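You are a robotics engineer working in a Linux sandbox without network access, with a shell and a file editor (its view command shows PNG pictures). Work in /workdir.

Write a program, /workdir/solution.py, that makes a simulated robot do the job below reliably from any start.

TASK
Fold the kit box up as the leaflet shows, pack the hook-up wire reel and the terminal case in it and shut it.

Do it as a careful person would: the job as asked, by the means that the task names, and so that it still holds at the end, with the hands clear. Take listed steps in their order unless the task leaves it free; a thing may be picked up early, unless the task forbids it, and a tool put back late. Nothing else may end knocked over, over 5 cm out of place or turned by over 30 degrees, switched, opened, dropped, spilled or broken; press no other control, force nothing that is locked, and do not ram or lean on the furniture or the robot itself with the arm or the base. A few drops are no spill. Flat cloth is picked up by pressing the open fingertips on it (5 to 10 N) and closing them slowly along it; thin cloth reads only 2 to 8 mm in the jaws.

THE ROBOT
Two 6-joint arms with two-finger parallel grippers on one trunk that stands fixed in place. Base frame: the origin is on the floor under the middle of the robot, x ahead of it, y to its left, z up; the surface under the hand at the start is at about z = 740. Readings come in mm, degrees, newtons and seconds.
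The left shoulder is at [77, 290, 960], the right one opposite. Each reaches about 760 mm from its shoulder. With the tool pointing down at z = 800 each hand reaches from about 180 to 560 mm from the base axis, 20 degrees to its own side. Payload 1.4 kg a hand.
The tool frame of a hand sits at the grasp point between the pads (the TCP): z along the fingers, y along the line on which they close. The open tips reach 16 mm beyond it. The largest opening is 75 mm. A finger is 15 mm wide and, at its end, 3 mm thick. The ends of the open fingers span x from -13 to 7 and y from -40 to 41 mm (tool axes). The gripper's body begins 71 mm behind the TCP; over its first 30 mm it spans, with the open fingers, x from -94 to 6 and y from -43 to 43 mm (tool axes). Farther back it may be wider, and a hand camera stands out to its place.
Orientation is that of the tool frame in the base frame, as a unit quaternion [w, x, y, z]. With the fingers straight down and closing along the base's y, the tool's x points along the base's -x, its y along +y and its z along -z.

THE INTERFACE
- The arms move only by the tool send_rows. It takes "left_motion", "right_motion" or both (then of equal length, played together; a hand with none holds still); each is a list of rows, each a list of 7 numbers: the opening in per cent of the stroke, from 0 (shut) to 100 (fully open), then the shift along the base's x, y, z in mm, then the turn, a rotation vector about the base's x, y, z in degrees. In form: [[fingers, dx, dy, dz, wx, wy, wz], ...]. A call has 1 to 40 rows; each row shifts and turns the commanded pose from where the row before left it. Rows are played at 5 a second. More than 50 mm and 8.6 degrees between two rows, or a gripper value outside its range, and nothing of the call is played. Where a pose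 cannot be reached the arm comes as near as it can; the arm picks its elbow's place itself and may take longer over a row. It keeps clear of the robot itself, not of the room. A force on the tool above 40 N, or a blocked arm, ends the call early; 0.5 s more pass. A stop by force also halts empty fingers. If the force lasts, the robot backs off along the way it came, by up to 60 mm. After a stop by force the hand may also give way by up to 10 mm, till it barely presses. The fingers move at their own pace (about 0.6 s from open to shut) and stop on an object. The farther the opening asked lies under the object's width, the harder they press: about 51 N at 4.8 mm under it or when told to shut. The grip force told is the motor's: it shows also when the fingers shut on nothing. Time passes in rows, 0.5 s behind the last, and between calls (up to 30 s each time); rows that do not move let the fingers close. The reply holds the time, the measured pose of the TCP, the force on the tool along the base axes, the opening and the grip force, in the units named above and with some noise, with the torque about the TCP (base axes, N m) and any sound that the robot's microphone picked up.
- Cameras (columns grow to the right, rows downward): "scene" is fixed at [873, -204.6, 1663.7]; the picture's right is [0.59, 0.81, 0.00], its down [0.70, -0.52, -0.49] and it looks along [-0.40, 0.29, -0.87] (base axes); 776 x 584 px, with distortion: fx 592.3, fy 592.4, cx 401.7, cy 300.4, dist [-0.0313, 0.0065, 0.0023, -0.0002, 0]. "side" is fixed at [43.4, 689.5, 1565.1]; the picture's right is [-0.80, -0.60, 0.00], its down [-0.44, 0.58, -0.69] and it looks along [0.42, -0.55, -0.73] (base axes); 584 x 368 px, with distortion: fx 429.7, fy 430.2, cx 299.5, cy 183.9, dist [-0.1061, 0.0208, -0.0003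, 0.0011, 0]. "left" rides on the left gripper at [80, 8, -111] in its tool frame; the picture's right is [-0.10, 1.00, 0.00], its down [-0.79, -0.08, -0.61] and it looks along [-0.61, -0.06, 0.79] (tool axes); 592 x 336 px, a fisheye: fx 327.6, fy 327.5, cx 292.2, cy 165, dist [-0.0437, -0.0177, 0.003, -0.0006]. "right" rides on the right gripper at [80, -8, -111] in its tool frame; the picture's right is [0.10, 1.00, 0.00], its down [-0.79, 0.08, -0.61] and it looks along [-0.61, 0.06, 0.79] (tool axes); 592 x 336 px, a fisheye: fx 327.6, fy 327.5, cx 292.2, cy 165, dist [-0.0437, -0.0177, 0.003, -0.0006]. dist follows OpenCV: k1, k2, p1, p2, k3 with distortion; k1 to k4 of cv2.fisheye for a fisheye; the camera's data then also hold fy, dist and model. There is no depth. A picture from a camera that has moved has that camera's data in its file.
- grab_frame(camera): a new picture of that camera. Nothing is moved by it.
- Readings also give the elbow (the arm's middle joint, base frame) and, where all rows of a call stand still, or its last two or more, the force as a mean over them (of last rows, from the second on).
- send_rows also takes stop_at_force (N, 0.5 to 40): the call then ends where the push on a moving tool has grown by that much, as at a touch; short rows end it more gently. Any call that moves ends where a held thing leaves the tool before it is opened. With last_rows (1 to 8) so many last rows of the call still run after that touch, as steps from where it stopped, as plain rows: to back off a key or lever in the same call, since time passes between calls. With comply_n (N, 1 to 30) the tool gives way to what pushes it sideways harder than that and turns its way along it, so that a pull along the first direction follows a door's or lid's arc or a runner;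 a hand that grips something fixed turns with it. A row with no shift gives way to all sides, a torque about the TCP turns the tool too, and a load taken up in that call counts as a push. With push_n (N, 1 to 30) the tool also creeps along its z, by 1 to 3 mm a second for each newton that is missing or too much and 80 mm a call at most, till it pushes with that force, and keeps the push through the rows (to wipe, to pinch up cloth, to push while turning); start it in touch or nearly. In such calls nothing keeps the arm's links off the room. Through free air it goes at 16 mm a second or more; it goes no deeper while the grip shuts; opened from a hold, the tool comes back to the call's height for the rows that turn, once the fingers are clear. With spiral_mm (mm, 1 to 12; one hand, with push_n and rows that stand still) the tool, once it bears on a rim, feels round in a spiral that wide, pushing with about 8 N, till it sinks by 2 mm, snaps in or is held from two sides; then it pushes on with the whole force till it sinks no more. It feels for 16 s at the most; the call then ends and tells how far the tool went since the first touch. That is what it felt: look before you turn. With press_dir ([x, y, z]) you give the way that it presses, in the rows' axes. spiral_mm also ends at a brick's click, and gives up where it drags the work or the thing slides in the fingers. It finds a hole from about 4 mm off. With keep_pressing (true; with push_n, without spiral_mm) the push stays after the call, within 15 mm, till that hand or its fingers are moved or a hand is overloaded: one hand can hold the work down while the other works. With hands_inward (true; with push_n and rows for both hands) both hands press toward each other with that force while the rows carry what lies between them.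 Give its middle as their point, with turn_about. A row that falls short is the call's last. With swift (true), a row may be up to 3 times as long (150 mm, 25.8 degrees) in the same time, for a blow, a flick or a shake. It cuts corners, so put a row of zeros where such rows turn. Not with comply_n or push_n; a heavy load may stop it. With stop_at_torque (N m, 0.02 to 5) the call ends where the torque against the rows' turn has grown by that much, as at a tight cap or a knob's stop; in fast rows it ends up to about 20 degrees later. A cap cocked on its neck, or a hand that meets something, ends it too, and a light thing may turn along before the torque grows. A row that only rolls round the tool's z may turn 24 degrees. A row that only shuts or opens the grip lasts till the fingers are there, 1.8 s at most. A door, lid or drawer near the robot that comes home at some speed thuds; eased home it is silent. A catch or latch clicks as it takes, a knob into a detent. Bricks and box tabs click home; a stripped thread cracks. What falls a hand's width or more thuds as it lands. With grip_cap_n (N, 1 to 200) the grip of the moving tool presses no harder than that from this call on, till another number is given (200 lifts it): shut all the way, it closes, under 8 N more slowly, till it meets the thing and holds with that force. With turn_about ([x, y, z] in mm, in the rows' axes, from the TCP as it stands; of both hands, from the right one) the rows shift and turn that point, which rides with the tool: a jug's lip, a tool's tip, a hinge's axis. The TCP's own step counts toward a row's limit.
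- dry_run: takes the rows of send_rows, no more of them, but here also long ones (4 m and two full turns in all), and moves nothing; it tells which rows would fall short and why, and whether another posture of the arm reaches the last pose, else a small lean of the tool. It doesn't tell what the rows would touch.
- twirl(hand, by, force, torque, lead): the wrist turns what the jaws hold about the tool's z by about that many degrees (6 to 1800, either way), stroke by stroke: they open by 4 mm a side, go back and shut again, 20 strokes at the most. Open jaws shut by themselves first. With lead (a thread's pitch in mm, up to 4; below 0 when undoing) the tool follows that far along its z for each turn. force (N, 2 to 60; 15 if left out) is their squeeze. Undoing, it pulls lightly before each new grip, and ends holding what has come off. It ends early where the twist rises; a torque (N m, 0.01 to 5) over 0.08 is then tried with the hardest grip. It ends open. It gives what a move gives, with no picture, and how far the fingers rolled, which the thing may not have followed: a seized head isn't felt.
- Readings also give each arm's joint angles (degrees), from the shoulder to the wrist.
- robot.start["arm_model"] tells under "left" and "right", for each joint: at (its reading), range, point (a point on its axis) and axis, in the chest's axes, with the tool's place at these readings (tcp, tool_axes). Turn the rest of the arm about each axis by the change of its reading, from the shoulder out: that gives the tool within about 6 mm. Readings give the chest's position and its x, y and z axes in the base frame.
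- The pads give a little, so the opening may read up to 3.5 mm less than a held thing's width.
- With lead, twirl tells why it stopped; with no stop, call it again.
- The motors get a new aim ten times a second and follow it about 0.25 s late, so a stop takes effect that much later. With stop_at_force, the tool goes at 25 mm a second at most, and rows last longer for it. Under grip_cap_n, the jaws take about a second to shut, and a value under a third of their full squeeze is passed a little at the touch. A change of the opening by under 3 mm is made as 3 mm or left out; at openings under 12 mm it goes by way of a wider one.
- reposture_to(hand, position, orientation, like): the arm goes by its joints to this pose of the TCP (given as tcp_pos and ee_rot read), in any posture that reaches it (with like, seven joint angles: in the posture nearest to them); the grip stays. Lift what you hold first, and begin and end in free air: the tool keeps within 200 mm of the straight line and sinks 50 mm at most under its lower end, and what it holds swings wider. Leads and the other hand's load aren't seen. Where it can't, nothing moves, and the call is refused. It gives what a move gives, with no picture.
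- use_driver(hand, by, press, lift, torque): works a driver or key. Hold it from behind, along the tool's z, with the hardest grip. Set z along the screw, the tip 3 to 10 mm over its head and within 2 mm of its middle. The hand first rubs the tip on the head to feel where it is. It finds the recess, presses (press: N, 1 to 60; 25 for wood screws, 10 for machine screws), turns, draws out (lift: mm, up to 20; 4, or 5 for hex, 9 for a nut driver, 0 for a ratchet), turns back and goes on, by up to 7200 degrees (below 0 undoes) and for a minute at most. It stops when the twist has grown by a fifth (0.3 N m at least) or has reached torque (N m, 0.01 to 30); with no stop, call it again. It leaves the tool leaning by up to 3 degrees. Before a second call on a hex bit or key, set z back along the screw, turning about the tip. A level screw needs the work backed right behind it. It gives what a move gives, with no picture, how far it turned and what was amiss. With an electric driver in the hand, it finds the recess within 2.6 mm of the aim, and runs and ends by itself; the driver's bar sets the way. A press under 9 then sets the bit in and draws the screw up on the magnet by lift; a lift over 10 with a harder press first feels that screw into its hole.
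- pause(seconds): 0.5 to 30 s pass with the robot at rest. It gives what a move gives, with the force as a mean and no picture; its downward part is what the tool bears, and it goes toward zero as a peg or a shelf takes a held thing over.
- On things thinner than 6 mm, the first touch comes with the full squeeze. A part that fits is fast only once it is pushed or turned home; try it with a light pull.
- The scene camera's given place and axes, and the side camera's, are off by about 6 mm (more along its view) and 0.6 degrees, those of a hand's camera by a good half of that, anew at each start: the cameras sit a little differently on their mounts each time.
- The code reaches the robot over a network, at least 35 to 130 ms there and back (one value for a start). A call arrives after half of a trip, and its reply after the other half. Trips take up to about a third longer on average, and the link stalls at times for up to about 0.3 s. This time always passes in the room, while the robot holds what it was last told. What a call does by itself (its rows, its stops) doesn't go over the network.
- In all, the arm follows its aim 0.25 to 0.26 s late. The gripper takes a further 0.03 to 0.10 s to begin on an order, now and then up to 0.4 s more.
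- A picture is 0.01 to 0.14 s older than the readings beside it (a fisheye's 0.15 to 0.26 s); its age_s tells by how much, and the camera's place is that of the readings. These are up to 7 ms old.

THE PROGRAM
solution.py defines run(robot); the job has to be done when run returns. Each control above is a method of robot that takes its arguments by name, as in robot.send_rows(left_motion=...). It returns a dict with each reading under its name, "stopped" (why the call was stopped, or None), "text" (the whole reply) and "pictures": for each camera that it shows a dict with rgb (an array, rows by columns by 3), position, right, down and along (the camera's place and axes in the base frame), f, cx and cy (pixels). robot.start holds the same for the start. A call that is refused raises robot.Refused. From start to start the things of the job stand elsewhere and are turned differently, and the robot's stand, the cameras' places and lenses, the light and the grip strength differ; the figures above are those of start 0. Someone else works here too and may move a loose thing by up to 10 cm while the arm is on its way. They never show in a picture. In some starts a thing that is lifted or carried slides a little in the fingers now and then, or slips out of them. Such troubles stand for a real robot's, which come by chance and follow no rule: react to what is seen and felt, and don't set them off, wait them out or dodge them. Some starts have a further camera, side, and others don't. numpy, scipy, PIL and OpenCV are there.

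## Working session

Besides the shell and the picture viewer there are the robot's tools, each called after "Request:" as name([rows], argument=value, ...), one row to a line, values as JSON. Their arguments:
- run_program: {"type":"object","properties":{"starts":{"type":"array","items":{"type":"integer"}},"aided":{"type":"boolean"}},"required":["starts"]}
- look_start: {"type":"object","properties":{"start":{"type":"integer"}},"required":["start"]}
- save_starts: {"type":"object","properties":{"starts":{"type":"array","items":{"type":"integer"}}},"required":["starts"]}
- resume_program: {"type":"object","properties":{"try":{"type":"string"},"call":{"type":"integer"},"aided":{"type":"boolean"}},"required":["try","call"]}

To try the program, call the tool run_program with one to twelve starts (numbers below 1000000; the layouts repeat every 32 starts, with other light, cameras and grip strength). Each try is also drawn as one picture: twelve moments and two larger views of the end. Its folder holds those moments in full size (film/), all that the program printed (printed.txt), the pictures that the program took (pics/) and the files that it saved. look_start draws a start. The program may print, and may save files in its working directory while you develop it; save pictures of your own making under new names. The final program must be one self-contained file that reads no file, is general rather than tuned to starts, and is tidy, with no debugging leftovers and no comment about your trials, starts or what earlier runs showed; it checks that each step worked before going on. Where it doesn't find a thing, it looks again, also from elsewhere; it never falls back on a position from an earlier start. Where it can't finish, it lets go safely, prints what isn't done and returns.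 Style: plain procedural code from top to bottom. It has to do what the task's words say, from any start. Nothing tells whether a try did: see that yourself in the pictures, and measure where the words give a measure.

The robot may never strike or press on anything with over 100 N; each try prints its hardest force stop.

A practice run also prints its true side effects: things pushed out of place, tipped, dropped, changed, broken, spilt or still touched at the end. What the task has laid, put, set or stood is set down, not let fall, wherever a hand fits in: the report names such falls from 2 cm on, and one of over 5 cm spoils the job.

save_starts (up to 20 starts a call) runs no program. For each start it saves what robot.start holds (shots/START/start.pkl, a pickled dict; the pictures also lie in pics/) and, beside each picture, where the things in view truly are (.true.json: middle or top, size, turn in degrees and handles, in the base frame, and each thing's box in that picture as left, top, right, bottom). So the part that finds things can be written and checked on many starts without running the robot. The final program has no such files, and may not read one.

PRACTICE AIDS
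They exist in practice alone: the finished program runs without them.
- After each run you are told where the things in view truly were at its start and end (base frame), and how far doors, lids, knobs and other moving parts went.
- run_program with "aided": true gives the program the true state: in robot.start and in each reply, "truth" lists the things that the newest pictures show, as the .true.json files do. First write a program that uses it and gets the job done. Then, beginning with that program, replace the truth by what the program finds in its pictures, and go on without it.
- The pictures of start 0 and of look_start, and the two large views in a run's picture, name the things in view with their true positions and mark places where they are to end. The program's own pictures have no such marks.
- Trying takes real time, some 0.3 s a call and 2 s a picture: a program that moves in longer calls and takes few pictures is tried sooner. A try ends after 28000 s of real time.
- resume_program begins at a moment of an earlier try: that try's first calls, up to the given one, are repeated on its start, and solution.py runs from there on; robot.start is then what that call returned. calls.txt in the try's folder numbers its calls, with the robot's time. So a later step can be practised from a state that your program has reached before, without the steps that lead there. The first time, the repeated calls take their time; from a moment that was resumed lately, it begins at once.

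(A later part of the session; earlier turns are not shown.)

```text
truly, parts that move: kit box left front ear turns from 90 (shut) to 0 (open) degrees: -0 at the start, -20.2 to 148.4 on the way, 89.6 at the end; kit box wall top turns from 90 (shut) to 0 (open) degrees: -0 at the start, -0 to 96.5 on the way, 88.3 at the end; kit box inner wall turns from 90 (shut) to 0 (open) degrees: 0 at the start, 0 to 107.6 on the way, 90.9 at the end; kit box front wall turns from 90 (shut) to 0 (open) degrees: -0 at the start, -0 to 91.2 on the way, 89.4 at the end; kit box right front ear turns from 90 (shut) to 0 (open) degrees: -0 at the start, -16.9 to 147.3 on the way, 89.6 at the end; kit box left side turns from 90 (shut) to 0 (open) degrees: -0 at the start, -0 to 143.4 on the way, 90.2 at the end; kit box right side turns from 90 (shut) to 0 (open) degrees: -0 at the start, -0 to 142.2 on the way, 89.7 at the end; kit box left back ear turns from 90 (shut) to 0 (open) degrees: 0 at the start, -20.1 to 150.5 on the way, 89.4 at the end
Setback in trying to pack the reel: stopped in row 5 (right hand): the held thing left the tool; the commanded pose is now the measured one.
The box is folded, packed and shut.

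start 1051: the program ran to its end; ended at 876 s after 418 calls; force stops 0; side effects: none; picture: runs/091_start1051/film.png
truly, at the start (base frame, mm): kit box middle [397.0, -43.0, 741.0], turned -50.0 degrees; hook-up wire reel middle [379.0, -276.0, 749.0], turned -78.0 degrees; kit box inside top [398.0, -42.0, 743.0], turned -50.0 degrees; terminal case middle [382.0, 205.0, 749.0], turned -96.0 degrees; kit box right front ear middle [393.0, -183.0, 741.0], turned to -0.0 degrees (shut 90.0, open 0.0); kit box left side middle [330.0, 38.0, 741.0], turned to -0.0 degrees (shut 90.0, open 0.0); kit box left back ear middle [399.0, 95.0, 741.0], turned to 0.0 degrees (shut 90.0, open 0.0); kit box inner wall middle [285.0, -136.0, 741.0], turned to 0.0 degrees (shut 90.0, open 0.0); kit box wall top middle [306.0, -119.0, 741.0], turned to -0.0 degrees (shut 90.0, open 0.0); kit box right side middle [464.0, -125.0, 741.0], turned to -0.0 degrees (shut 90.0, open 0.0); kit box front wall middle [327.0, -101.0, 741.0], turned to -0.0 degrees (shut 90.0, open 0.0); kit box left front ear middle [259.0, -21.0, 741.0], turned to -0.0 degrees (shut 90.0, open 0.0); kit box left lid wing middle [474.0, 144.0, 741.0], turned to 0.0 degrees (shut 90.0, open 0.0); kit box back wall middle [467.0, 15.0, 741.0], turned to -0.0 degrees (shut 90.0, open 0.0); kit box lid middle [533.0, 69.0, 741.0], turned to -0.0 degrees (shut 90.0, open 0.0); kit box right back ear middle [534.0, -67.0, 741.0], turned to 0.0 degrees (shut 90.0, open 0.0)
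truly, at the end (base frame, mm): kit box middle [409.0, -10.0, 741.0], turned -95.0 degrees; hook-up wire reel middle [409.0, -46.0, 752.0], turned -52.0 degrees; kit box inside top [411.0, -10.0, 743.0], turned -95.0 degrees; terminal case middle [411.0, 23.0, 752.0], turned -95.0 degrees; kit box right side middle [402.0, -91.0, 766.0], turned to 89.8 degrees (shut 90.0, open 0.0); kit box right lid wing middle [408.0, -85.0, 768.0], turned to 97.1 degrees (shut 90.0, open 0.0); kit box left side middle [416.0, 71.0, 766.0], turned to 89.9 degrees (shut 90.0, open 0.0); kit box left lid wing middle [421.0, 65.0, 768.0], turned to 94.7 degrees (shut 90.0, open 0.0); kit box wall top middle [346.0, -4.0, 790.0], turned to 87.9 degrees (shut 90.0, open 0.0); kit box front wall middle [343.0, -4.0, 766.0], turned to 89.4 degrees (shut 90.0, open 0.0); kit box inner wall middle [350.0, -5.0, 766.0], turned to 91.2 degrees (shut 90.0, open 0.0); kit box lid flap middle [354.0, -5.0, 763.0], turned to 84.2 degrees (shut 90.0, open 0.0); kit box lid middle [416.0, -11.0, 786.0], turned to 95.4 degrees (shut 90.0, open 0.0); kit box left back ear middle [477.0, 39.0, 766.0], turned to 89.4 degrees (shut 90.0, open 0.0); kit box back wall middle [477.0, -16.0, 766.0], turned to 87.6 degrees (shut 90.0, open 0.0); yellow patch lead middle [320.0, 658.0, 742.0]
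truly, parts that move: kit box right front ear turns from 90 (shut) to 0 (open) degrees: -0 at the start, -14.2 to 145.9 on the way, 89.6 at the end; kit box left side turns from 90 (shut) to 0 (open) degrees: -0 at the start, -0 to 141.9 on the way, 89.9 at the end; kit box left back ear turns from 90 (shut) to 0 (open) degrees: 0 at the start, -15.9 to 150.2 on the way, 89.4 at the end; kit box inner wall turns from 90 (shut) to 0 (open) degrees: 0 at the start, 0 to 108.4 on the way, 91.2 at the end; kit box wall top turns from 90 (shut) to 0 (open) degrees: -0 at the start, -0 to 97.4 on the way, 87.9 at the end; kit box right side turns from 90 (shut) to 0 (open) degrees: -0 at the start, -0 to 141.4 on the way, 89.8 at the end; kit box front wall turns from 90 (shut) to 0 (open) degrees: -0 at the start, -0 to 91.8 on the way, 89.4 at the end; kit box left front ear turns from 90 (shut) to 0 (open) degrees: -0 at the start, -15.9 to 149 on the way, 89.6 at the end
The box is folded, packed and shut.

start 1052: the program ran to its end; ended at 847 s after 400 calls; force stops 0; side effects: none; picture: runs/091_start1052/film.png
truly, at the start (base frame, mm): kit box middle [363.0, -56.0, 741.0], turned -100.0 degrees; hook-up wire reel middle [360.0, -267.0, 749.0], turned -83.0 degrees; kit box inside top [365.0, -56.0, 743.0], turned -100.0 degrees; terminal case middle [391.0, 222.0, 749.0], turned -119.0 degrees; kit box right side middle [345.0, -160.0, 741.0], turned to -0.0 degrees (shut 90.0, open 0.0); kit box right back ear middle [434.0, -175.0, 741.0], turned to 0.0 degrees (shut 90.0, open 0.0); kit box right front ear middle [254.0, -144.0, 741.0], turned to -0.0 degrees (shut 90.0, open 0.0); kit box back wall middle [452.0, -71.0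, 741.0], turned to -0.0 degrees (shut 90.0, open 0.0); kit box front wall middle [273.0, -40.0, 741.0], turned to -0.0 degrees (shut 90.0, open 0.0); kit box right lid wing middle [524.0, -179.0, 741.0], turned to 0.0 degrees (shut 90.0, open 0.0); kit box wall top middle [247.0, -36.0, 741.0], turned to -0.0 degrees (shut 90.0, open 0.0); kit box inner wall middle [220.0, -31.0, 741.0], turned to -0.0 degrees (shut 90.0, open 0.0); kit box lid middle [537.0, -85.0, 741.0], turned to -0.0 degrees (shut 90.0, open 0.0); kit box left side middle [381.0, 48.0, 741.0], turned to -0.0 degrees (shut 90.0, open 0.0); kit box left back ear middle [470.0, 33.0, 741.0], turned to 0.0 degrees (shut 90.0, open 0.0); kit box left front ear middle [290.0, 64.0, 741.0], turned to -0.0 degrees (shut 90.0, open 0.0)
truly, at the end (base frame, mm): kit box middle [400.0, -12.0, 741.0], turned -94.0 degrees; hook-up wire reel middle [397.0, -48.0, 752.0], turned -57.0 degrees; kit box inside top [402.0, -12.0, 743.0], turned -94.0 degrees; terminal case middle [403.0, 21.0, 752.0], turned 86.0 degrees; kit box right side middle [395.0, -93.0, 766.0], turned to 89.7 degrees (shut 90.0, open 0.0); kit box right lid wing middle [400.0, -87.0, 768.0], turned to 96.7 degrees (shut 90.0, open 0.0); kit box left front ear middle [341.0, 45.0, 766.0], turned to 89.6 degrees (shut 90.0, open 0.0); kit box left side middle [406.0, 70.0, 766.0], turned to 90.0 degrees (shut 90.0, open 0.0); kit box left lid wing middle [411.0, 63.0, 768.0], turned to 96.4 degrees (shut 90.0, open 0.0); kit box wall top middle [337.0, -7.0, 790.0], turned to 88.5 degrees (shut 90.0, open 0.0); kit box right back ear middle [460.0, -71.0, 766.0], turned to 89.5 degrees (shut 90.0, open 0.0); kit box front wall middle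 [334.0, -7.0, 766.0], turned to 89.4 degrees (shut 90.0, open 0.0); kit box inner wall middle [341.0, -7.0, 766.0], turned to 90.7 degrees (shut 90.0, open 0.0); kit box lid flap middle [345.0, -8.0, 763.0], turned to 84.2 degrees (shut 90.0, open 0.0); kit box lid middle [407.0, -12.0, 786.0], turned to 95.5 degrees (shut 90.0, open 0.0); kit box leaflet middle [611.0, 347.0, 873.0], turned -78.0 degrees
truly, parts that move: kit box right side turns from 90 (shut) to 0 (open) degrees: -0 at the start, -0 to 142.4 on the way, 89.7 at the end; kit box right back ear turns from 90 (shut) to 0 (open) degrees: 0 at the start, -17.5 to 150.5 on the way, 89.5 at the end; kit box right front ear turns from 90 (shut) to 0 (open) degrees: -0 at the start, -17.5 to 151.2 on the way, 89.6 at the end; kit box back wall turns from 90 (shut) to 0 (open) degrees: -0 at the start, -1.2 to 90.5 on the way, 87.6 at the end; kit box front wall turns from 90 (shut) to 0 (open) degrees: -0 at the start, -0 to 91.4 on the way, 89.4 at the end; kit box right lid wing turns from 90 (shut) to 0 (open) degrees: 0 at the start, -3.6 to 162.4 on the way, 96.7 at the end; kit box wall top turns from 90 (shut) to 0 (open) degrees: -0 at the start, -0 to 98 on the way, 88.5 at the end; kit box inner wall turns from 90 (shut) to 0 (open) degrees: -0 at the start, -0 to 110.5 on the way, 90.7 at the end
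The box is folded, packed and shut.

start 1053: the program ran to its end; ended at 831 s after 408 calls; force stops 0; side effects: none; picture: runs/091_start1053/film.png
truly, at the start (base frame, mm): kit box middle [343.0, 55.0, 741.0], turned -115.0 degrees; hook-up wire reel middle [337.0, -143.0, 749.0], turned -113.0 degrees; kit box inside top [344.0, 54.0, 743.0], turned -115.0 degrees; terminal case middle [303.0, 286.0, 749.0], turned -77.0 degrees; kit box left front ear middle [303.0, 189.0, 741.0], turned to -0.0 degrees (shut 90.0, open 0.0); kit box left side middle [387.0, 151.0, 741.0], turned to -0.0 degrees (shut 90.0, open 0.0); kit box front wall middle [260.0, 93.0, 741.0], turned to -0.0 degrees (shut 90.0, open 0.0); kit box wall top middle [235.0, 104.0, 741.0], turned to -0.0 degrees (shut 90.0, open 0.0); kit box inner wall middle [211.0, 116.0, 741.0], turned to 0.0 degrees (shut 90.0, open 0.0); kit box left back ear middle [469.0, 113.0, 741.0], turned to 0.0 degrees (shut 90.0, open 0.0); kit box back wall middle [425.0, 17.0, 741.0], turned to -0.0 degrees (shut 90.0, open 0.0); orange workshop t-shirt middle [559.0, -439.0, 776.0], its own corners (two of the hem, then the upper outer ends) [[563.0, -358.0, 742.0], [582.0, -434.0, 741.0], [461.0, -455.0, 741.0], [632.0, -378.0, 743.0]], the middle of its top edge [507.0, -529.0, 742.0], 17% lying open; kit box right front ear middle [214.0, -2.0, 741.0], turned to -0.0 degrees (shut 90.0, open 0.0); kit box left lid wing middle [545.0, 66.0, 741.0], turned to 0.0 degrees (shut 90.0, open 0.0); kit box right side middle [298.0, -41.0, 741.0], turned to -0.0 degrees (shut 90.0, open 0.0); kit box lid middle [503.0, -19.0, 741.0], turned to -0.0 degrees (shut 90.0, open 0.0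)
truly, at the end (base frame, mm): kit box middle [397.0, -13.0, 741.0], turned -94.0 degrees; kit box inside top [398.0, -13.0, 743.0], turned -94.0 degrees; terminal case middle [399.0, 24.0, 752.0], turned -94.0 degrees; kit box right side middle [391.0, -94.0, 766.0], turned to 89.7 degrees (shut 90.0, open 0.0); kit box right lid wing middle [396.0, -88.0, 769.0], turned to 96.2 degrees (shut 90.0, open 0.0); kit box left side middle [402.0, 69.0, 766.0], turned to 89.7 degrees (shut 90.0, open 0.0); kit box left front ear middle [337.0, 44.0, 766.0], turned to 89.6 degrees (shut 90.0, open 0.0); kit box left lid wing middle [407.0, 63.0, 769.0], turned to 93.9 degrees (shut 90.0, open 0.0); kit box wall top middle [333.0, -8.0, 790.0], turned to 89.0 degrees (shut 90.0, open 0.0); kit box right back ear middle [456.0, -72.0, 766.0], turned to 89.4 degrees (shut 90.0, open 0.0); kit box front wall middle [330.0, -8.0, 766.0], turned to 89.4 degrees (shut 90.0, open 0.0); kit box inner wall middle [337.0, -9.0, 766.0], turned to 90.2 degrees (shut 90.0, open 0.0); kit box lid flap middle [342.0, -9.0, 765.0], turned to 85.0 degrees (shut 90.0, open 0.0); orange workshop t-shirt middle [559.0, -439.0, 776.0], its own corners (two of the hem, then the upper outer ends) [[563.0, -358.0, 742.0], [582.0, -434.0, 741.0], [461.0, -455.0, 741.0], [632.0, -378.0, 743.0]], the middle of its top edge [507.0, -529.0, 742.0], 17% lying open; kit box lid middle [404.0, -13.0, 787.0], turned to 94.6 degrees (shut 90.0, open 0.0); kit box left back ear middle [464.0, 37.0, 766.0], turned to 89.4 degrees (shut 90.0, open 0.0)
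truly, parts that move: kit box left front ear turns from 90 (shut) to 0 (open) degrees: -0 at the start, -12.6 to 150.1 on the way, 89.6 at the end; kit box left side turns from 90 (shut) to 0 (open) degrees: -0 at the start, -0 to 140.6 on the way, 89.7 at the end; kit box front wall turns from 90 (shut) to 0 (open) degrees: -0 at the start, -0 to 91.7 on the way, 89.4 at the end; kit box wall top turns from 90 (shut) to 0 (open) degrees: -0 at the start, -0 to 97.5 on the way, 89 at the end; kit box inner wall turns from 90 (shut) to 0 (open) degrees: 0 at the start, 0 to 110.1 on the way, 90.2 at the end; kit box left back ear turns from 90 (shut) to 0 (open) degrees: 0 at the start, -12.6 to 150.6 on the way, 89.4 at the end; kit box back wall turns from 90 (shut) to 0 (open) degrees: -0 at the start, -0.9 to 90.5 on the way, 87.5 at the end; kit box right front ear turns from 90 (shut) to 0 (open) degrees: -0 at the start, -17.8 to 149.5 on the way, 89.6 at the end
Setback in trying to pack the reel: stopped in row 5 (right hand): the held thing left the tool; the commanded pose is now the measured one.
The box is folded, packed and shut.

start 1054: the program ran to its end; ended at 834 s after 393 calls; force stops 0; side effects: none; picture: runs/091_start1054/film.png
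truly, at the start (base frame, mm): kit box middle [344.0, 39.0, 741.0], turned -122.0 degrees; hook-up wire reel middle [293.0, -147.0, 749.0], turned -105.0 degrees; kit box inside top [345.0, 38.0, 743.0], turned -122.0 degrees; terminal case middle [292.0, 307.0, 749.0], turned -122.0 degrees; kit box right side middle [287.0, -50.0, 741.0], turned to -0.0 degrees (shut 90.0, open 0.0); kit box right back ear middle [364.0, -98.0, 741.0], turned to 0.0 degrees (shut 90.0, open 0.0); kit box left front ear middle [322.0, 177.0, 741.0], turned to -0.0 degrees (shut 90.0, open 0.0); kit box back wall middle [420.0, -10.0, 741.0], turned to -0.0 degrees (shut 90.0, open 0.0); kit box left side middle [400.0, 128.0, 741.0], turned to -0.0 degrees (shut 90.0, open 0.0); kit box right lid wing middle [444.0, -137.0, 741.0], turned to 0.0 degrees (shut 90.0, open 0.0); kit box right front ear middle [209.0, -1.0, 741.0], turned to -0.0 degrees (shut 90.0, open 0.0); kit box lid middle [493.0, -55.0, 741.0], turned to -0.0 degrees (shut 90.0, open 0.0); kit box front wall middle [267.0, 87.0, 741.0], turned to -0.0 degrees (shut 90.0, open 0.0); kit box wall top middle [244.0, 102.0, 741.0], turned to -0.0 degrees (shut 90.0, open 0.0); kit box inner wall middle [221.0, 116.0, 741.0], turned to 0.0 degrees (shut 90.0, open 0.0); kit box left back ear middle [476.0, 80.0, 741.0], turned to 0.0 degrees (shut 90.0, open 0.0)
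truly, at the end (base frame, mm): kit box middle [394.0, -14.0, 741.0], turned -95.0 degrees; hook-up wire reel middle [392.0, -48.0, 752.0], turned -107.0 degrees; kit box inside top [396.0, -14.0, 743.0], turned -95.0 degrees; terminal case middle [399.0, 19.0, 752.0], turned 85.0 degrees; kit box right side middle [387.0, -95.0, 766.0], turned to 89.7 degrees (shut 90.0, open 0.0); kit box right lid wing middle [392.0, -89.0, 769.0], turned to 96.8 degrees (shut 90.0, open 0.0); kit box left front ear middle [336.0, 44.0, 766.0], turned to 89.6 degrees (shut 90.0, open 0.0); kit box left side middle [402.0, 67.0, 766.0], turned to 89.7 degrees (shut 90.0, open 0.0); kit box left lid wing middle [406.0, 61.0, 769.0], turned to 94.8 degrees (shut 90.0, open 0.0); kit box wall top middle [331.0, -8.0, 790.0], turned to 88.6 degrees (shut 90.0, open 0.0); kit box front wall middle [328.0, -8.0, 766.0], turned to 89.4 degrees (shut 90.0, open 0.0); kit box inner wall middle [335.0, -8.0, 766.0], turned to 90.6 degrees (shut 90.0, open 0.0); kit box lid flap middle [339.0, -9.0, 765.0], turned to 84.9 degrees (shut 90.0, open 0.0); kit box lid middle [401.0, -15.0, 787.0], turned to 94.8 degrees (shut 90.0, open 0.0); orange workshop t-shirt middle [559.0, -439.0, 776.0], its own corners (two of the hem, then the upper outer ends) [[563.0, -358.0, 742.0], [582.0, -434.0, 741.0], [461.0, -455.0, 741.0], [632.0, -378.0, 743.0]], the middle of its top edge [507.0, -529.0, 742.0], 17% lying open; kit box leaflet middle [590.0, 458.0, 873.0], turned -81.0 degrees
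truly, parts that move: kit box right side turns from 90 (shut) to 0 (open) degrees: -0 at the start, -0 to 142.6 on the way, 89.7 at the end; kit box right back ear turns from 90 (shut) to 0 (open) degrees: 0 at the start, -18 to 149.5 on the way, 89.4 at the end; kit box left front ear turns from 90 (shut) to 0 (open) degrees: -0 at the start, -19 to 150.8 on the way, 89.6 at the end; kit box back wall turns from 90 (shut) to 0 (open) degrees: -0 at the start, -0.8 to 90.5 on the way, 87.6 at the end; kit box left side turns from 90 (shut) to 0 (open) degrees: -0 at the start, -0 to 143 on the way, 89.7 at the end; kit box right lid wing turns from 90 (shut) to 0 (open) degrees: 0 at the start, -3.4 to 166.8 on the way, 96.8 at the end; kit box right front ear turns from 90 (shut) to 0 (open) degrees: -0 at the start, -18.1 to 148.2 on the way, 89.6 at the end; kit box lid turns from 90 (shut) to 0 (open) degrees: -0 at the start, -0.1 to 94.8 on the way, 94.8 at the end
The box is folded, packed and shut.

start 1055: the program ran to its end; ended at 799 s after 381 calls; force stops 0; side effects: none; picture: runs/091_start1055/film.png
truly, at the start (base frame, mm): kit box middle [424.0, 14.0, 741.0], turned -103.0 degrees; hook-up wire reel middle [290.0, -246.0, 749.0], turned -111.0 degrees; kit box inside top [426.0, 14.0, 743.0], turned -103.0 degrees; terminal case middle [311.0, 224.0, 749.0], turned -86.0 degrees; kit box right side middle [400.0, -88.0, 741.0], turned to -0.0 degrees (shut 90.0, open 0.0); yellow plug middle [377.0, 634.0, 746.0], turned -90.0 degrees; kit box right front ear middle [310.0, -67.0, 741.0], turned to -0.0 degrees (shut 90.0, open 0.0); yellow patch lead middle [270.0, 658.0, 742.0]; kit box right back ear middle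 [488.0, -109.0, 741.0], turned to 0.0 degrees (shut 90.0, open 0.0); yellow plug middle [377.0, 682.0, 746.0], turned -90.0 degrees; kit box front wall middle [335.0, 35.0, 741.0], turned to -0.0 degrees (shut 90.0, open 0.0); black plug middle [307.0, 746.0, 746.0], turned -90.0 degrees; kit box wall top middle [309.0, 41.0, 741.0], turned to -0.0 degrees (shut 90.0, open 0.0); kit box right lid wing middle [577.0, -119.0, 741.0], turned to 0.0 degrees (shut 90.0, open 0.0); kit box back wall middle [512.0, -6.0, 741.0], turned to -0.0 degrees (shut 90.0, open 0.0); kit box inner wall middle [283.0, 48.0, 741.0], turned to 0.0 degrees (shut 90.0, open 0.0)
truly, at the end (base frame, mm): kit box middle [392.0, -19.0, 741.0], turned -94.0 degrees; hook-up wire reel middle [390.0, -56.0, 752.0], turned -93.0 degrees; kit box inside top [393.0, -19.0, 743.0], turned -94.0 degrees; terminal case middle [393.0, 16.0, 752.0], turned -94.0 degrees; kit box right side middle [386.0, -101.0, 766.0], turned to 89.7 degrees (shut 90.0, open 0.0); kit box right lid wing middle [391.0, -95.0, 769.0], turned to 94.1 degrees (shut 90.0, open 0.0); kit box right front ear middle [325.0, -67.0, 766.0], turned to 89.6 degrees (shut 90.0, open 0.0); kit box left front ear middle [332.0, 37.0, 765.0], turned to 89.6 degrees (shut 90.0, open 0.0); kit box left side middle [398.0, 62.0, 766.0], turned to 90.1 degrees (shut 90.0, open 0.0); kit box wall top middle [328.0, -15.0, 790.0], turned to 88.5 degrees (shut 90.0, open 0.0); kit box left lid wing middle [402.0, 56.0, 769.0], turned to 93.1 degrees (shut 90.0, open 0.0); kit box right back ear middle [451.0, -78.0, 766.0], turned to 89.5 degrees (shut 90.0, open 0.0); kit box front wall middle [325.0, -14.0, 766.0], turned to 89.4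 degrees (shut 90.0, open 0.0); kit box inner wall middle [332.0, -15.0, 766.0], turned to 90.6 degrees (shut 90.0, open 0.0); kit box lid flap middle [337.0, -15.0, 764.0], turned to 84.5 degrees (shut 90.0, open 0.0); kit box lid middle [399.0, -20.0, 787.0], turned to 95.2 degrees (shut 90.0, open 0.0)
truly, parts that move: kit box right side turns from 90 (shut) to 0 (open) degrees: -0 at the start, -0 to 142.9 on the way, 89.7 at the end; kit box right front ear turns from 90 (shut) to 0 (open) degrees: -0 at the start, -18.9 to 152.9 on the way, 89.6 at the end; kit box right back ear turns from 90 (shut) to 0 (open) degrees: 0 at the start, -18.9 to 150.1 on the way, 89.5 at the end; kit box front wall turns from 90 (shut) to 0 (open) degrees: -0 at the start, -0 to 91.2 on the way, 89.4 at the end; kit box wall top turns from 90 (shut) to 0 (open) degrees: -0 at the start, -0 to 97.9 on the way, 88.5 at the end; kit box right lid wing turns from 90 (shut) to 0 (open) degrees: 0 at the start, -4.2 to 161.9 on the way, 94.1 at the end; kit box back wall turns from 90 (shut) to 0 (open) degrees: -0 at the start, -0.9 to 90.5 on the way, 87.6 at the end; kit box inner wall turns from 90 (shut) to 0 (open) degrees: 0 at the start, 0 to 108.9 on the way, 90.6 at the end
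The box is folded, packed and shut.

start 1056: the program ran to its end; ended at 835 s after 406 calls; force stops 0; side effects: none; picture: runs/091_start1056/film.png
truly, at the start (base frame, mm): kit box middle [400.0, -46.0, 741.0], turned -103.0 degrees; hook-up wire reel middle [387.0, -248.0, 749.0], turned -128.0 degrees; kit box inside top [401.0, -46.0, 743.0], turned -103.0 degrees; terminal case middle [378.0, 189.0, 749.0], turned -97.0 degrees; kit box left front ear middle [333.0, 77.0, 741.0], turned to -0.0 degrees (shut 90.0, open 0.0); kit box left side middle [423.0, 57.0, 741.0], turned to -0.0 degrees (shut 90.0, open 0.0); kit box wall top middle [284.0, -20.0, 741.0], turned to -0.0 degrees (shut 90.0, open 0.0); kit box inner wall middle [258.0, -14.0, 741.0], turned to 0.0 degrees (shut 90.0, open 0.0); kit box front wall middle [311.0, -26.0, 741.0], turned to -0.0 degrees (shut 90.0, open 0.0); kit box right front ear middle [287.0, -129.0, 741.0], turned to -0.0 degrees (shut 90.0, open 0.0); kit box right side middle [377.0, -149.0, 741.0], turned to -0.0 degrees (shut 90.0, open 0.0); kit box left back ear middle [511.0, 37.0, 741.0], turned to 0.0 degrees (shut 90.0, open 0.0); kit box right back ear middle [465.0, -169.0, 741.0], turned to 0.0 degrees (shut 90.0, open 0.0); kit box back wall middle [488.0, -66.0, 741.0], turned to -0.0 degrees (shut 90.0, open 0.0); kit box left lid wing middle [595.0, 8.0, 741.0], turned to 0.0 degrees (shut 90.0, open 0.0); kit box right lid wing middle [554.0, -178.0, 741.0], turned to 0.0 degrees (shut 90.0, open 0.0)
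truly, at the end (base frame, mm): kit box middle [396.0, -18.0, 741.0], turned -94.0 degrees; hook-up wire reel middle [395.0, -55.0, 752.0], turned -106.0 degrees; kit box inside top [397.0, -18.0, 743.0], turned -94.0 degrees; terminal case middle [400.0, 16.0, 752.0], turned -94.0 degrees; kit box right side middle [390.0, -99.0, 766.0], turned to 89.7 degrees (shut 90.0, open 0.0); kit box right lid wing middle [396.0, -93.0, 769.0], turned to 96.7 degrees (shut 90.0, open 0.0); kit box right front ear middle [329.0, -66.0, 766.0], turned to 89.6 degrees (shut 90.0, open 0.0); kit box left side middle [401.0, 63.0, 766.0], turned to 89.6 degrees (shut 90.0, open 0.0); kit box left front ear middle [336.0, 38.0, 766.0], turned to 89.6 degrees (shut 90.0, open 0.0); kit box left lid wing middle [405.0, 57.0, 769.0], turned to 95.4 degrees (shut 90.0, open 0.0); kit box wall top middle [332.0, -14.0, 790.0], turned to 88.3 degrees (shut 90.0, open 0.0); kit box right back ear middle [455.0, -77.0, 766.0], turned to 89.4 degrees (shut 90.0, open 0.0); kit box front wall middle [329.0, -14.0, 766.0], turned to 89.4 degrees (shut 90.0, open 0.0); kit box inner wall middle [336.0, -14.0, 766.0], turned to 90.9 degrees (shut 90.0, open 0.0); kit box lid flap middle [341.0, -15.0, 765.0], turned to 85.0 degrees (shut 90.0, open 0.0); kit box lid middle [403.0, -18.0, 787.0], turned to 94.6 degrees (shut 90.0, open 0.0)
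truly, parts that move: kit box left front ear turns from 90 (shut) to 0 (open) degrees: -0 at the start, -16.8 to 146.4 on the way, 89.6 at the end; kit box left side turns from 90 (shut) to 0 (open) degrees: -0 at the start, -0 to 142.2 on the way, 89.6 at the end; kit box wall top turns from 90 (shut) to 0 (open) degrees: -0 at the start, -0 to 97.9 on the way, 88.3 at the end; kit box inner wall turns from 90 (shut) to 0 (open) degrees: 0 at the start, 0 to 110.1 on the way, 90.9 at the end; kit box front wall turns from 90 (shut) to 0 (open) degrees: -0 at the start, -0 to 91.5 on the way, 89.4 at the end; kit box right front ear turns from 90 (shut) to 0 (open) degrees: -0 at the start, -18.7 to 150.2 on the way, 89.6 at the end; kit box right side turns from 90 (shut) to 0 (open) degrees: -0 at the start, -0 to 142.9 on the way, 89.7 at the end; kit box left back ear turns from 90 (shut) to 0 (open) degrees: 0 at the start, -16.8 to 147.8 on the way, 89.4 at the end
The box is folded, packed and shut.

start 1057: the program ran to its end; ended at 882 s after 426 calls; force stops 0; side effects: none; picture: runs/091_start1057/film.png
truly, at the start (base frame, mm): kit box middle [411.0, -123.0, 741.0], turned -124.0 degrees; hook-up wire reel middle [291.0, -289.0, 749.0], turned -92.0 degrees; kit box inside top [413.0, -124.0, 743.0], turned -124.0 degrees; terminal case middle [315.0, 158.0, 749.0], turned -100.0 degrees; kit box inner wall middle [290.0, -43.0, 741.0], turned to 0.0 degrees (shut 90.0, open 0.0); kit box right side middle [353.0, -211.0, 741.0], turned to -0.0 degrees (shut 90.0, open 0.0); kit box wall top middle [313.0, -57.0, 741.0], turned to -0.0 degrees (shut 90.0, open 0.0); kit box right front ear middle [276.0, -160.0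, 741.0], turned to -0.0 degrees (shut 90.0, open 0.0); kit box front wall middle [335.0, -73.0, 741.0], turned to -0.0 degrees (shut 90.0, open 0.0); kit box left front ear middle [392.0, 16.0, 741.0], turned to -0.0 degrees (shut 90.0, open 0.0); kit box right back ear middle [428.0, -260.0, 741.0], turned to 0.0 degrees (shut 90.0, open 0.0); kit box left side middle [469.0, -35.0, 741.0], turned to -0.0 degrees (shut 90.0, open 0.0); kit box back wall middle [487.0, -173.0, 741.0], turned to -0.0 degrees (shut 90.0, open 0.0); kit box right lid wing middle [508.0, -301.0, 741.0], turned to 0.0 degrees (shut 90.0, open 0.0); kit box lid middle [558.0, -220.0, 741.0], turned to -0.0 degrees (shut 90.0, open 0.0); kit box left back ear middle [545.0, -85.0, 741.0], turned to 0.0 degrees (shut 90.0, open 0.0)
truly, at the end (base frame, mm): kit box middle [383.0, -20.0, 741.0], turned -97.0 degrees; hook-up wire reel middle [376.0, -54.0, 752.0], turned -63.0 degrees; kit box inside top [384.0, -20.0, 743.0], turned -97.0 degrees; terminal case middle [387.0, 14.0, 752.0], turned -96.0 degrees; kit box right side middle [373.0, -101.0, 766.0], turned to 89.7 degrees (shut 90.0, open 0.0); kit box right lid wing middle [379.0, -95.0, 769.0], turned to 94.5 degrees (shut 90.0, open 0.0); kit box right front ear middle [314.0, -64.0, 766.0], turned to 89.6 degrees (shut 90.0, open 0.0); kit box left front ear middle [326.0, 40.0, 766.0], turned to 89.6 degrees (shut 90.0, open 0.0); kit box left side middle [392.0, 61.0, 766.0], turned to 89.7 degrees (shut 90.0, open 0.0); kit box leaflet middle [576.0, 331.0, 873.0], turned -72.0 degrees; kit box left lid wing middle [396.0, 56.0, 769.0], turned to 91.8 degrees (shut 90.0, open 0.0); kit box right back ear middle [439.0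, -81.0, 766.0], turned to 89.4 degrees (shut 90.0, open 0.0); kit box wall top middle [320.0, -12.0, 790.0], turned to 87.7 degrees (shut 90.0, open 0.0); kit box front wall middle [316.0, -12.0, 766.0], turned to 89.4 degrees (shut 90.0, open 0.0); kit box inner wall middle [323.0, -13.0, 766.0], turned to 91.4 degrees (shut 90.0, open 0.0); kit box lid middle [390.0, -21.0, 787.0], turned to 94.4 degrees (shut 90.0, open 0.0)
truly, parts that move: kit box inner wall turns from 90 (shut) to 0 (open) degrees: 0 at the start, 0 to 107.1 on the way, 91.4 at the end; kit box right side turns from 90 (shut) to 0 (open) degrees: -0 at the start, -0 to 142.9 on the way, 89.7 at the end; kit box wall top turns from 90 (shut) to 0 (open) degrees: -0 at the start, -0 to 96.3 on the way, 87.7 at the end; kit box right front ear turns from 90 (shut) to 0 (open) degrees: -0 at the start, -18.9 to 149.5 on the way, 89.6 at the end; kit box front wall turns from 90 (shut) to 0 (open) degrees: -0 at the start, -0 to 91.1 on the way, 89.4 at the end; kit box left front ear turns from 90 (shut) to 0 (open) degrees: -0 at the start, -18.3 to 151 on the way, 89.6 at the end; kit box right back ear turns from 90 (shut) to 0 (open) degrees: 0 at the start, -18.8 to 150.8 on the way, 89.4 at the end; kit box left side turns from 90 (shut) to 0 (open) degrees: -0 at the start, -0 to 142.7 on the way, 89.7 at the end
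Setback in trying to roll the front wall over the ears and lock it: the finger has lost the front wall.
The box is folded, packed and shut.

start 1058: the program ran to its end; ended at 867 s after 420 calls; force stops 0; side effects: none; picture: runs/091_start1058/film.png
truly, at the start (base frame, mm): kit box middle [427.0, -41.0, 741.0], turned -64.0 degrees; hook-up wire reel middle [312.0, -229.0, 749.0], turned -89.0 degrees; kit box inside top [428.0, -41.0, 743.0], turned -64.0 degrees; terminal case middle [331.0, 216.0, 749.0], turned -89.0 degrees; kit box right front ear middle [389.0, -176.0, 741.0], turned to -0.0 degrees (shut 90.0, open 0.0); kit box wall top middle [320.0, -92.0, 741.0], turned to -0.0 degrees (shut 90.0, open 0.0); kit box front wall middle [345.0, -81.0, 741.0], turned to -0.0 degrees (shut 90.0, open 0.0); kit box inner wall middle [296.0, -104.0, 741.0], turned to 0.0 degrees (shut 90.0, open 0.0); kit box right side middle [472.0, -137.0, 741.0], turned to -0.0 degrees (shut 90.0, open 0.0); kit box left front ear middle [298.0, 14.0, 741.0], turned to -0.0 degrees (shut 90.0, open 0.0); yellow patch lead middle [270.0, 658.0, 742.0]; yellow plug middle [377.0, 634.0, 746.0], turned -90.0 degrees; kit box right back ear middle [554.0, -98.0, 741.0], turned to 0.0 degrees (shut 90.0, open 0.0); kit box left side middle [381.0, 54.0, 741.0], turned to -0.0 degrees (shut 90.0, open 0.0); kit box back wall middle [509.0, -2.0, 741.0], turned to -0.0 degrees (shut 90.0, open 0.0); yellow plug middle [377.0, 682.0, 746.0], turned -90.0 degrees
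truly, at the end (base frame, mm): kit box middle [387.0, -11.0, 741.0], turned -95.0 degrees; hook-up wire reel middle [384.0, -46.0, 752.0], turned -69.0 degrees; kit box inside top [388.0, -11.0, 743.0], turned -95.0 degrees; terminal case middle [389.0, 23.0, 752.0], turned -95.0 degrees; kit box right side middle [379.0, -92.0, 766.0], turned to 89.7 degrees (shut 90.0, open 0.0); kit box right lid wing middle [385.0, -86.0, 769.0], turned to 95.7 degrees (shut 90.0, open 0.0); kit box left side middle [394.0, 70.0, 766.0], turned to 89.7 degrees (shut 90.0, open 0.0); kit box left lid wing middle [399.0, 63.0, 769.0], turned to 96.0 degrees (shut 90.0, open 0.0); kit box wall top middle [324.0, -5.0, 790.0], turned to 87.4 degrees (shut 90.0, open 0.0); kit box right back ear middle [445.0, -71.0, 766.0], turned to 89.4 degrees (shut 90.0, open 0.0); kit box leaflet middle [589.0, 378.0, 873.0], turned -93.0 degrees; kit box front wall middle [320.0, -5.0, 766.0], turned to 89.4 degrees (shut 90.0, open 0.0); kit box inner wall middle [327.0, -5.0, 766.0], turned to 91.7 degrees (shut 90.0, open 0.0); kit box lid flap middle [332.0, -6.0, 765.0], turned to 84.9 degrees (shut 90.0, open 0.0); kit box lid middle [394.0, -12.0, 787.0], turned to 94.8 degrees (shut 90.0, open 0.0); kit box left back ear middle [455.0, 38.0, 766.0], turned to 89.4 degrees (shut 90.0, open 0.0)
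truly, parts that move: kit box right front ear turns from 90 (shut) to 0 (open) degrees: -0 at the start, -19.1 to 151.9 on the way, 89.6 at the end; kit box wall top turns from 90 (shut) to 0 (open) degrees: -0 at the start, -0 to 88.5 on the way, 87.4 at the end; kit box front wall turns from 90 (shut) to 0 (open) degrees: -0 at the start, -0 to 91.1 on the way, 89.4 at the end; kit box inner wall turns from 90 (shut) to 0 (open) degrees: 0 at the start, 0 to 108.4 on the way, 91.7 at the end; kit box right side turns from 90 (shut) to 0 (open) degrees: -0 at the start, -0 to 143 on the way, 89.7 at the end; kit box left front ear turns from 90 (shut) to 0 (open) degrees: -0 at the start, -20.1 to 150.2 on the way, 89.6 at the end; kit box right back ear turns from 90 (shut) to 0 (open) degrees: 0 at the start, -19.1 to 150.8 on the way, 89.4 at the end; kit box left side turns from 90 (shut) to 0 (open) degrees: -0 at the start, -0 to 143.4 on the way, 89.7 at the end
The box is folded, packed and shut.

start 1059: the program ran to its end; ended at 836 s after 391 calls; force stops 0; side effects: none; picture: runs/091_start1059/film.png
truly, at the start (base frame, mm): kit box middle [396.0, 21.0, 741.0], turned -74.0 degrees; hook-up wire reel middle [307.0, -210.0, 749.0], turned -103.0 degrees; kit box inside top [397.0, 21.0, 743.0], turned -74.0 degrees; terminal case middle [303.0, 244.0, 749.0], turned -55.0 degrees; kit box inner wall middle [256.0, -18.0, 741.0], turned to 0.0 degrees (shut 90.0, open 0.0); kit box wall top middle [282.0, -11.0, 741.0], turned to -0.0 degrees (shut 90.0, open 0.0); kit box right front ear middle [335.0, -105.0, 741.0], turned to -0.0 degrees (shut 90.0, open 0.0); kit box front wall middle [308.0, -3.0, 741.0],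 turned to -0.0 degrees (shut 90.0, open 0.0); yellow plug middle [376.0, 684.0, 746.0], turned -90.0 degrees; yellow patch lead middle [270.0, 708.0, 742.0]; kit box right side middle [424.0, -81.0, 741.0], turned to -0.0 degrees (shut 90.0, open 0.0); yellow plug middle [376.0, 732.0, 746.0], turned -90.0 degrees; kit box left front ear middle [278.0, 98.0, 741.0], turned to -0.0 degrees (shut 90.0, open 0.0); kit box left side middle [367.0, 123.0, 741.0], turned to -0.0 degrees (shut 90.0, open 0.0); black plug middle [306.0, 796.0, 746.0], turned -90.0 degrees; kit box right back ear middle [511.0, -56.0, 741.0], turned to 0.0 degrees (shut 90.0, open 0.0)
truly, at the end (base frame, mm): kit box middle [393.0, -12.0, 741.0], turned -95.0 degrees; hook-up wire reel middle [389.0, -45.0, 752.0], turned -92.0 degrees; kit box inside top [395.0, -12.0, 743.0], turned -95.0 degrees; terminal case middle [396.0, 21.0, 752.0], turned -95.0 degrees; kit box right side middle [386.0, -94.0, 766.0], turned to 89.7 degrees (shut 90.0, open 0.0); kit box right lid wing middle [391.0, -88.0, 769.0], turned to 96.0 degrees (shut 90.0, open 0.0); kit box left front ear middle [334.0, 46.0, 766.0], turned to 89.6 degrees (shut 90.0, open 0.0); kit box left side middle [400.0, 69.0, 766.0], turned to 89.7 degrees (shut 90.0, open 0.0); kit box left lid wing middle [405.0, 63.0, 769.0], turned to 94.7 degrees (shut 90.0, open 0.0); kit box wall top middle [330.0, -7.0, 790.0], turned to 88.2 degrees (shut 90.0, open 0.0); kit box front wall middle [326.0, -6.0, 766.0], turned to 89.4 degrees (shut 90.0, open 0.0); kit box inner wall middle [333.0, -7.0, 766.0], turned to 90.9 degrees (shut 90.0, open 0.0); kit box lid flap middle [338.0, -7.0, 764.0], turned to 84.5 degrees (shut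 90.0, open 0.0); kit box lid middle [400.0, -13.0, 787.0], turned to 95.1 degrees (shut 90.0, open 0.0); kit box left back ear middle [461.0, 37.0, 766.0], turned to 89.6 degrees (shut 90.0, open 0.0); orange workshop t-shirt middle [559.0, -488.0, 776.0], its own corners (two of the hem, then the upper outer ends) [[564.0, -408.0, 742.0], [582.0, -484.0, 741.0], [461.0, -505.0, 741.0], [632.0, -428.0, 743.0]], the middle of its top edge [507.0, -579.0, 742.0], 17% lying open
truly, parts that move: kit box inner wall turns from 90 (shut) to 0 (open) degrees: 0 at the start, 0 to 107.9 on the way, 90.9 at the end; kit box wall top turns from 90 (shut) to 0 (open) degrees: -0 at the start, -0 to 97.1 on the way, 88.2 at the end; kit box right front ear turns from 90 (shut) to 0 (open) degrees: -0 at the start, -13.9 to 149 on the way, 89.6 at the end; kit box front wall turns from 90 (shut) to 0 (open) degrees: -0 at the start, -0 to 91.2 on the way, 89.4 at the end; kit box right side turns from 90 (shut) to 0 (open) degrees: -0 at the start, -0 to 141.2 on the way, 89.7 at the end; kit box left front ear turns from 90 (shut) to 0 (open) degrees: -0 at the start, -19.8 to 151.1 on the way, 89.6 at the end; kit box left side turns from 90 (shut) to 0 (open) degrees: -0 at the start, -0 to 143.3 on the way, 89.7 at the end; kit box right back ear turns from 90 (shut) to 0 (open) degrees: 0 at the start, -13.9 to 149.3 on the way, 89.6 at the end
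The box is folded, packed and shut.
```

```bash
cd /workdir && cmp solution.py final.py && cmp solution.py old/final_090.py && echo same && wc -l solution.py && ls runs | grep ^091_ && cat packed.py && K=-7 python3 packed.py $(ls runs | grep ^091_)
```

```text
same
1707 solution.py
091_start1048
091_start1049
091_start1050
091_start1051
091_start1052
091_start1053
091_start1054
091_start1055
091_start1056
091_start1057
091_start1058
091_start1059
import sys,glob,cv2,numpy as np,os
ims=[]
for run in sys.argv[1:]:
    fs=sorted(f for f in glob.glob(f'runs/{run}/pics/*.png') if '000_' not in f)
    for f in (fs[int(os.environ.get('K',-5))],fs[-1]):
        im=cv2.resize(cv2.imread(f),None,fx=0.52,fy=0.52,interpolation=cv2.INTER_AREA); cv2.putText(im,run[-4:]+' '+f.split('/')[-1][:-4],(4,14),0,.45,(0,255,255),1); ims.append(im)
while len(ims)%4: ims.append(ims[0]*0)
cv2.imwrite('v.png',np.vstack([np.hstack(ims[i:i+4]) for i in range(0,len(ims),4)]))
```

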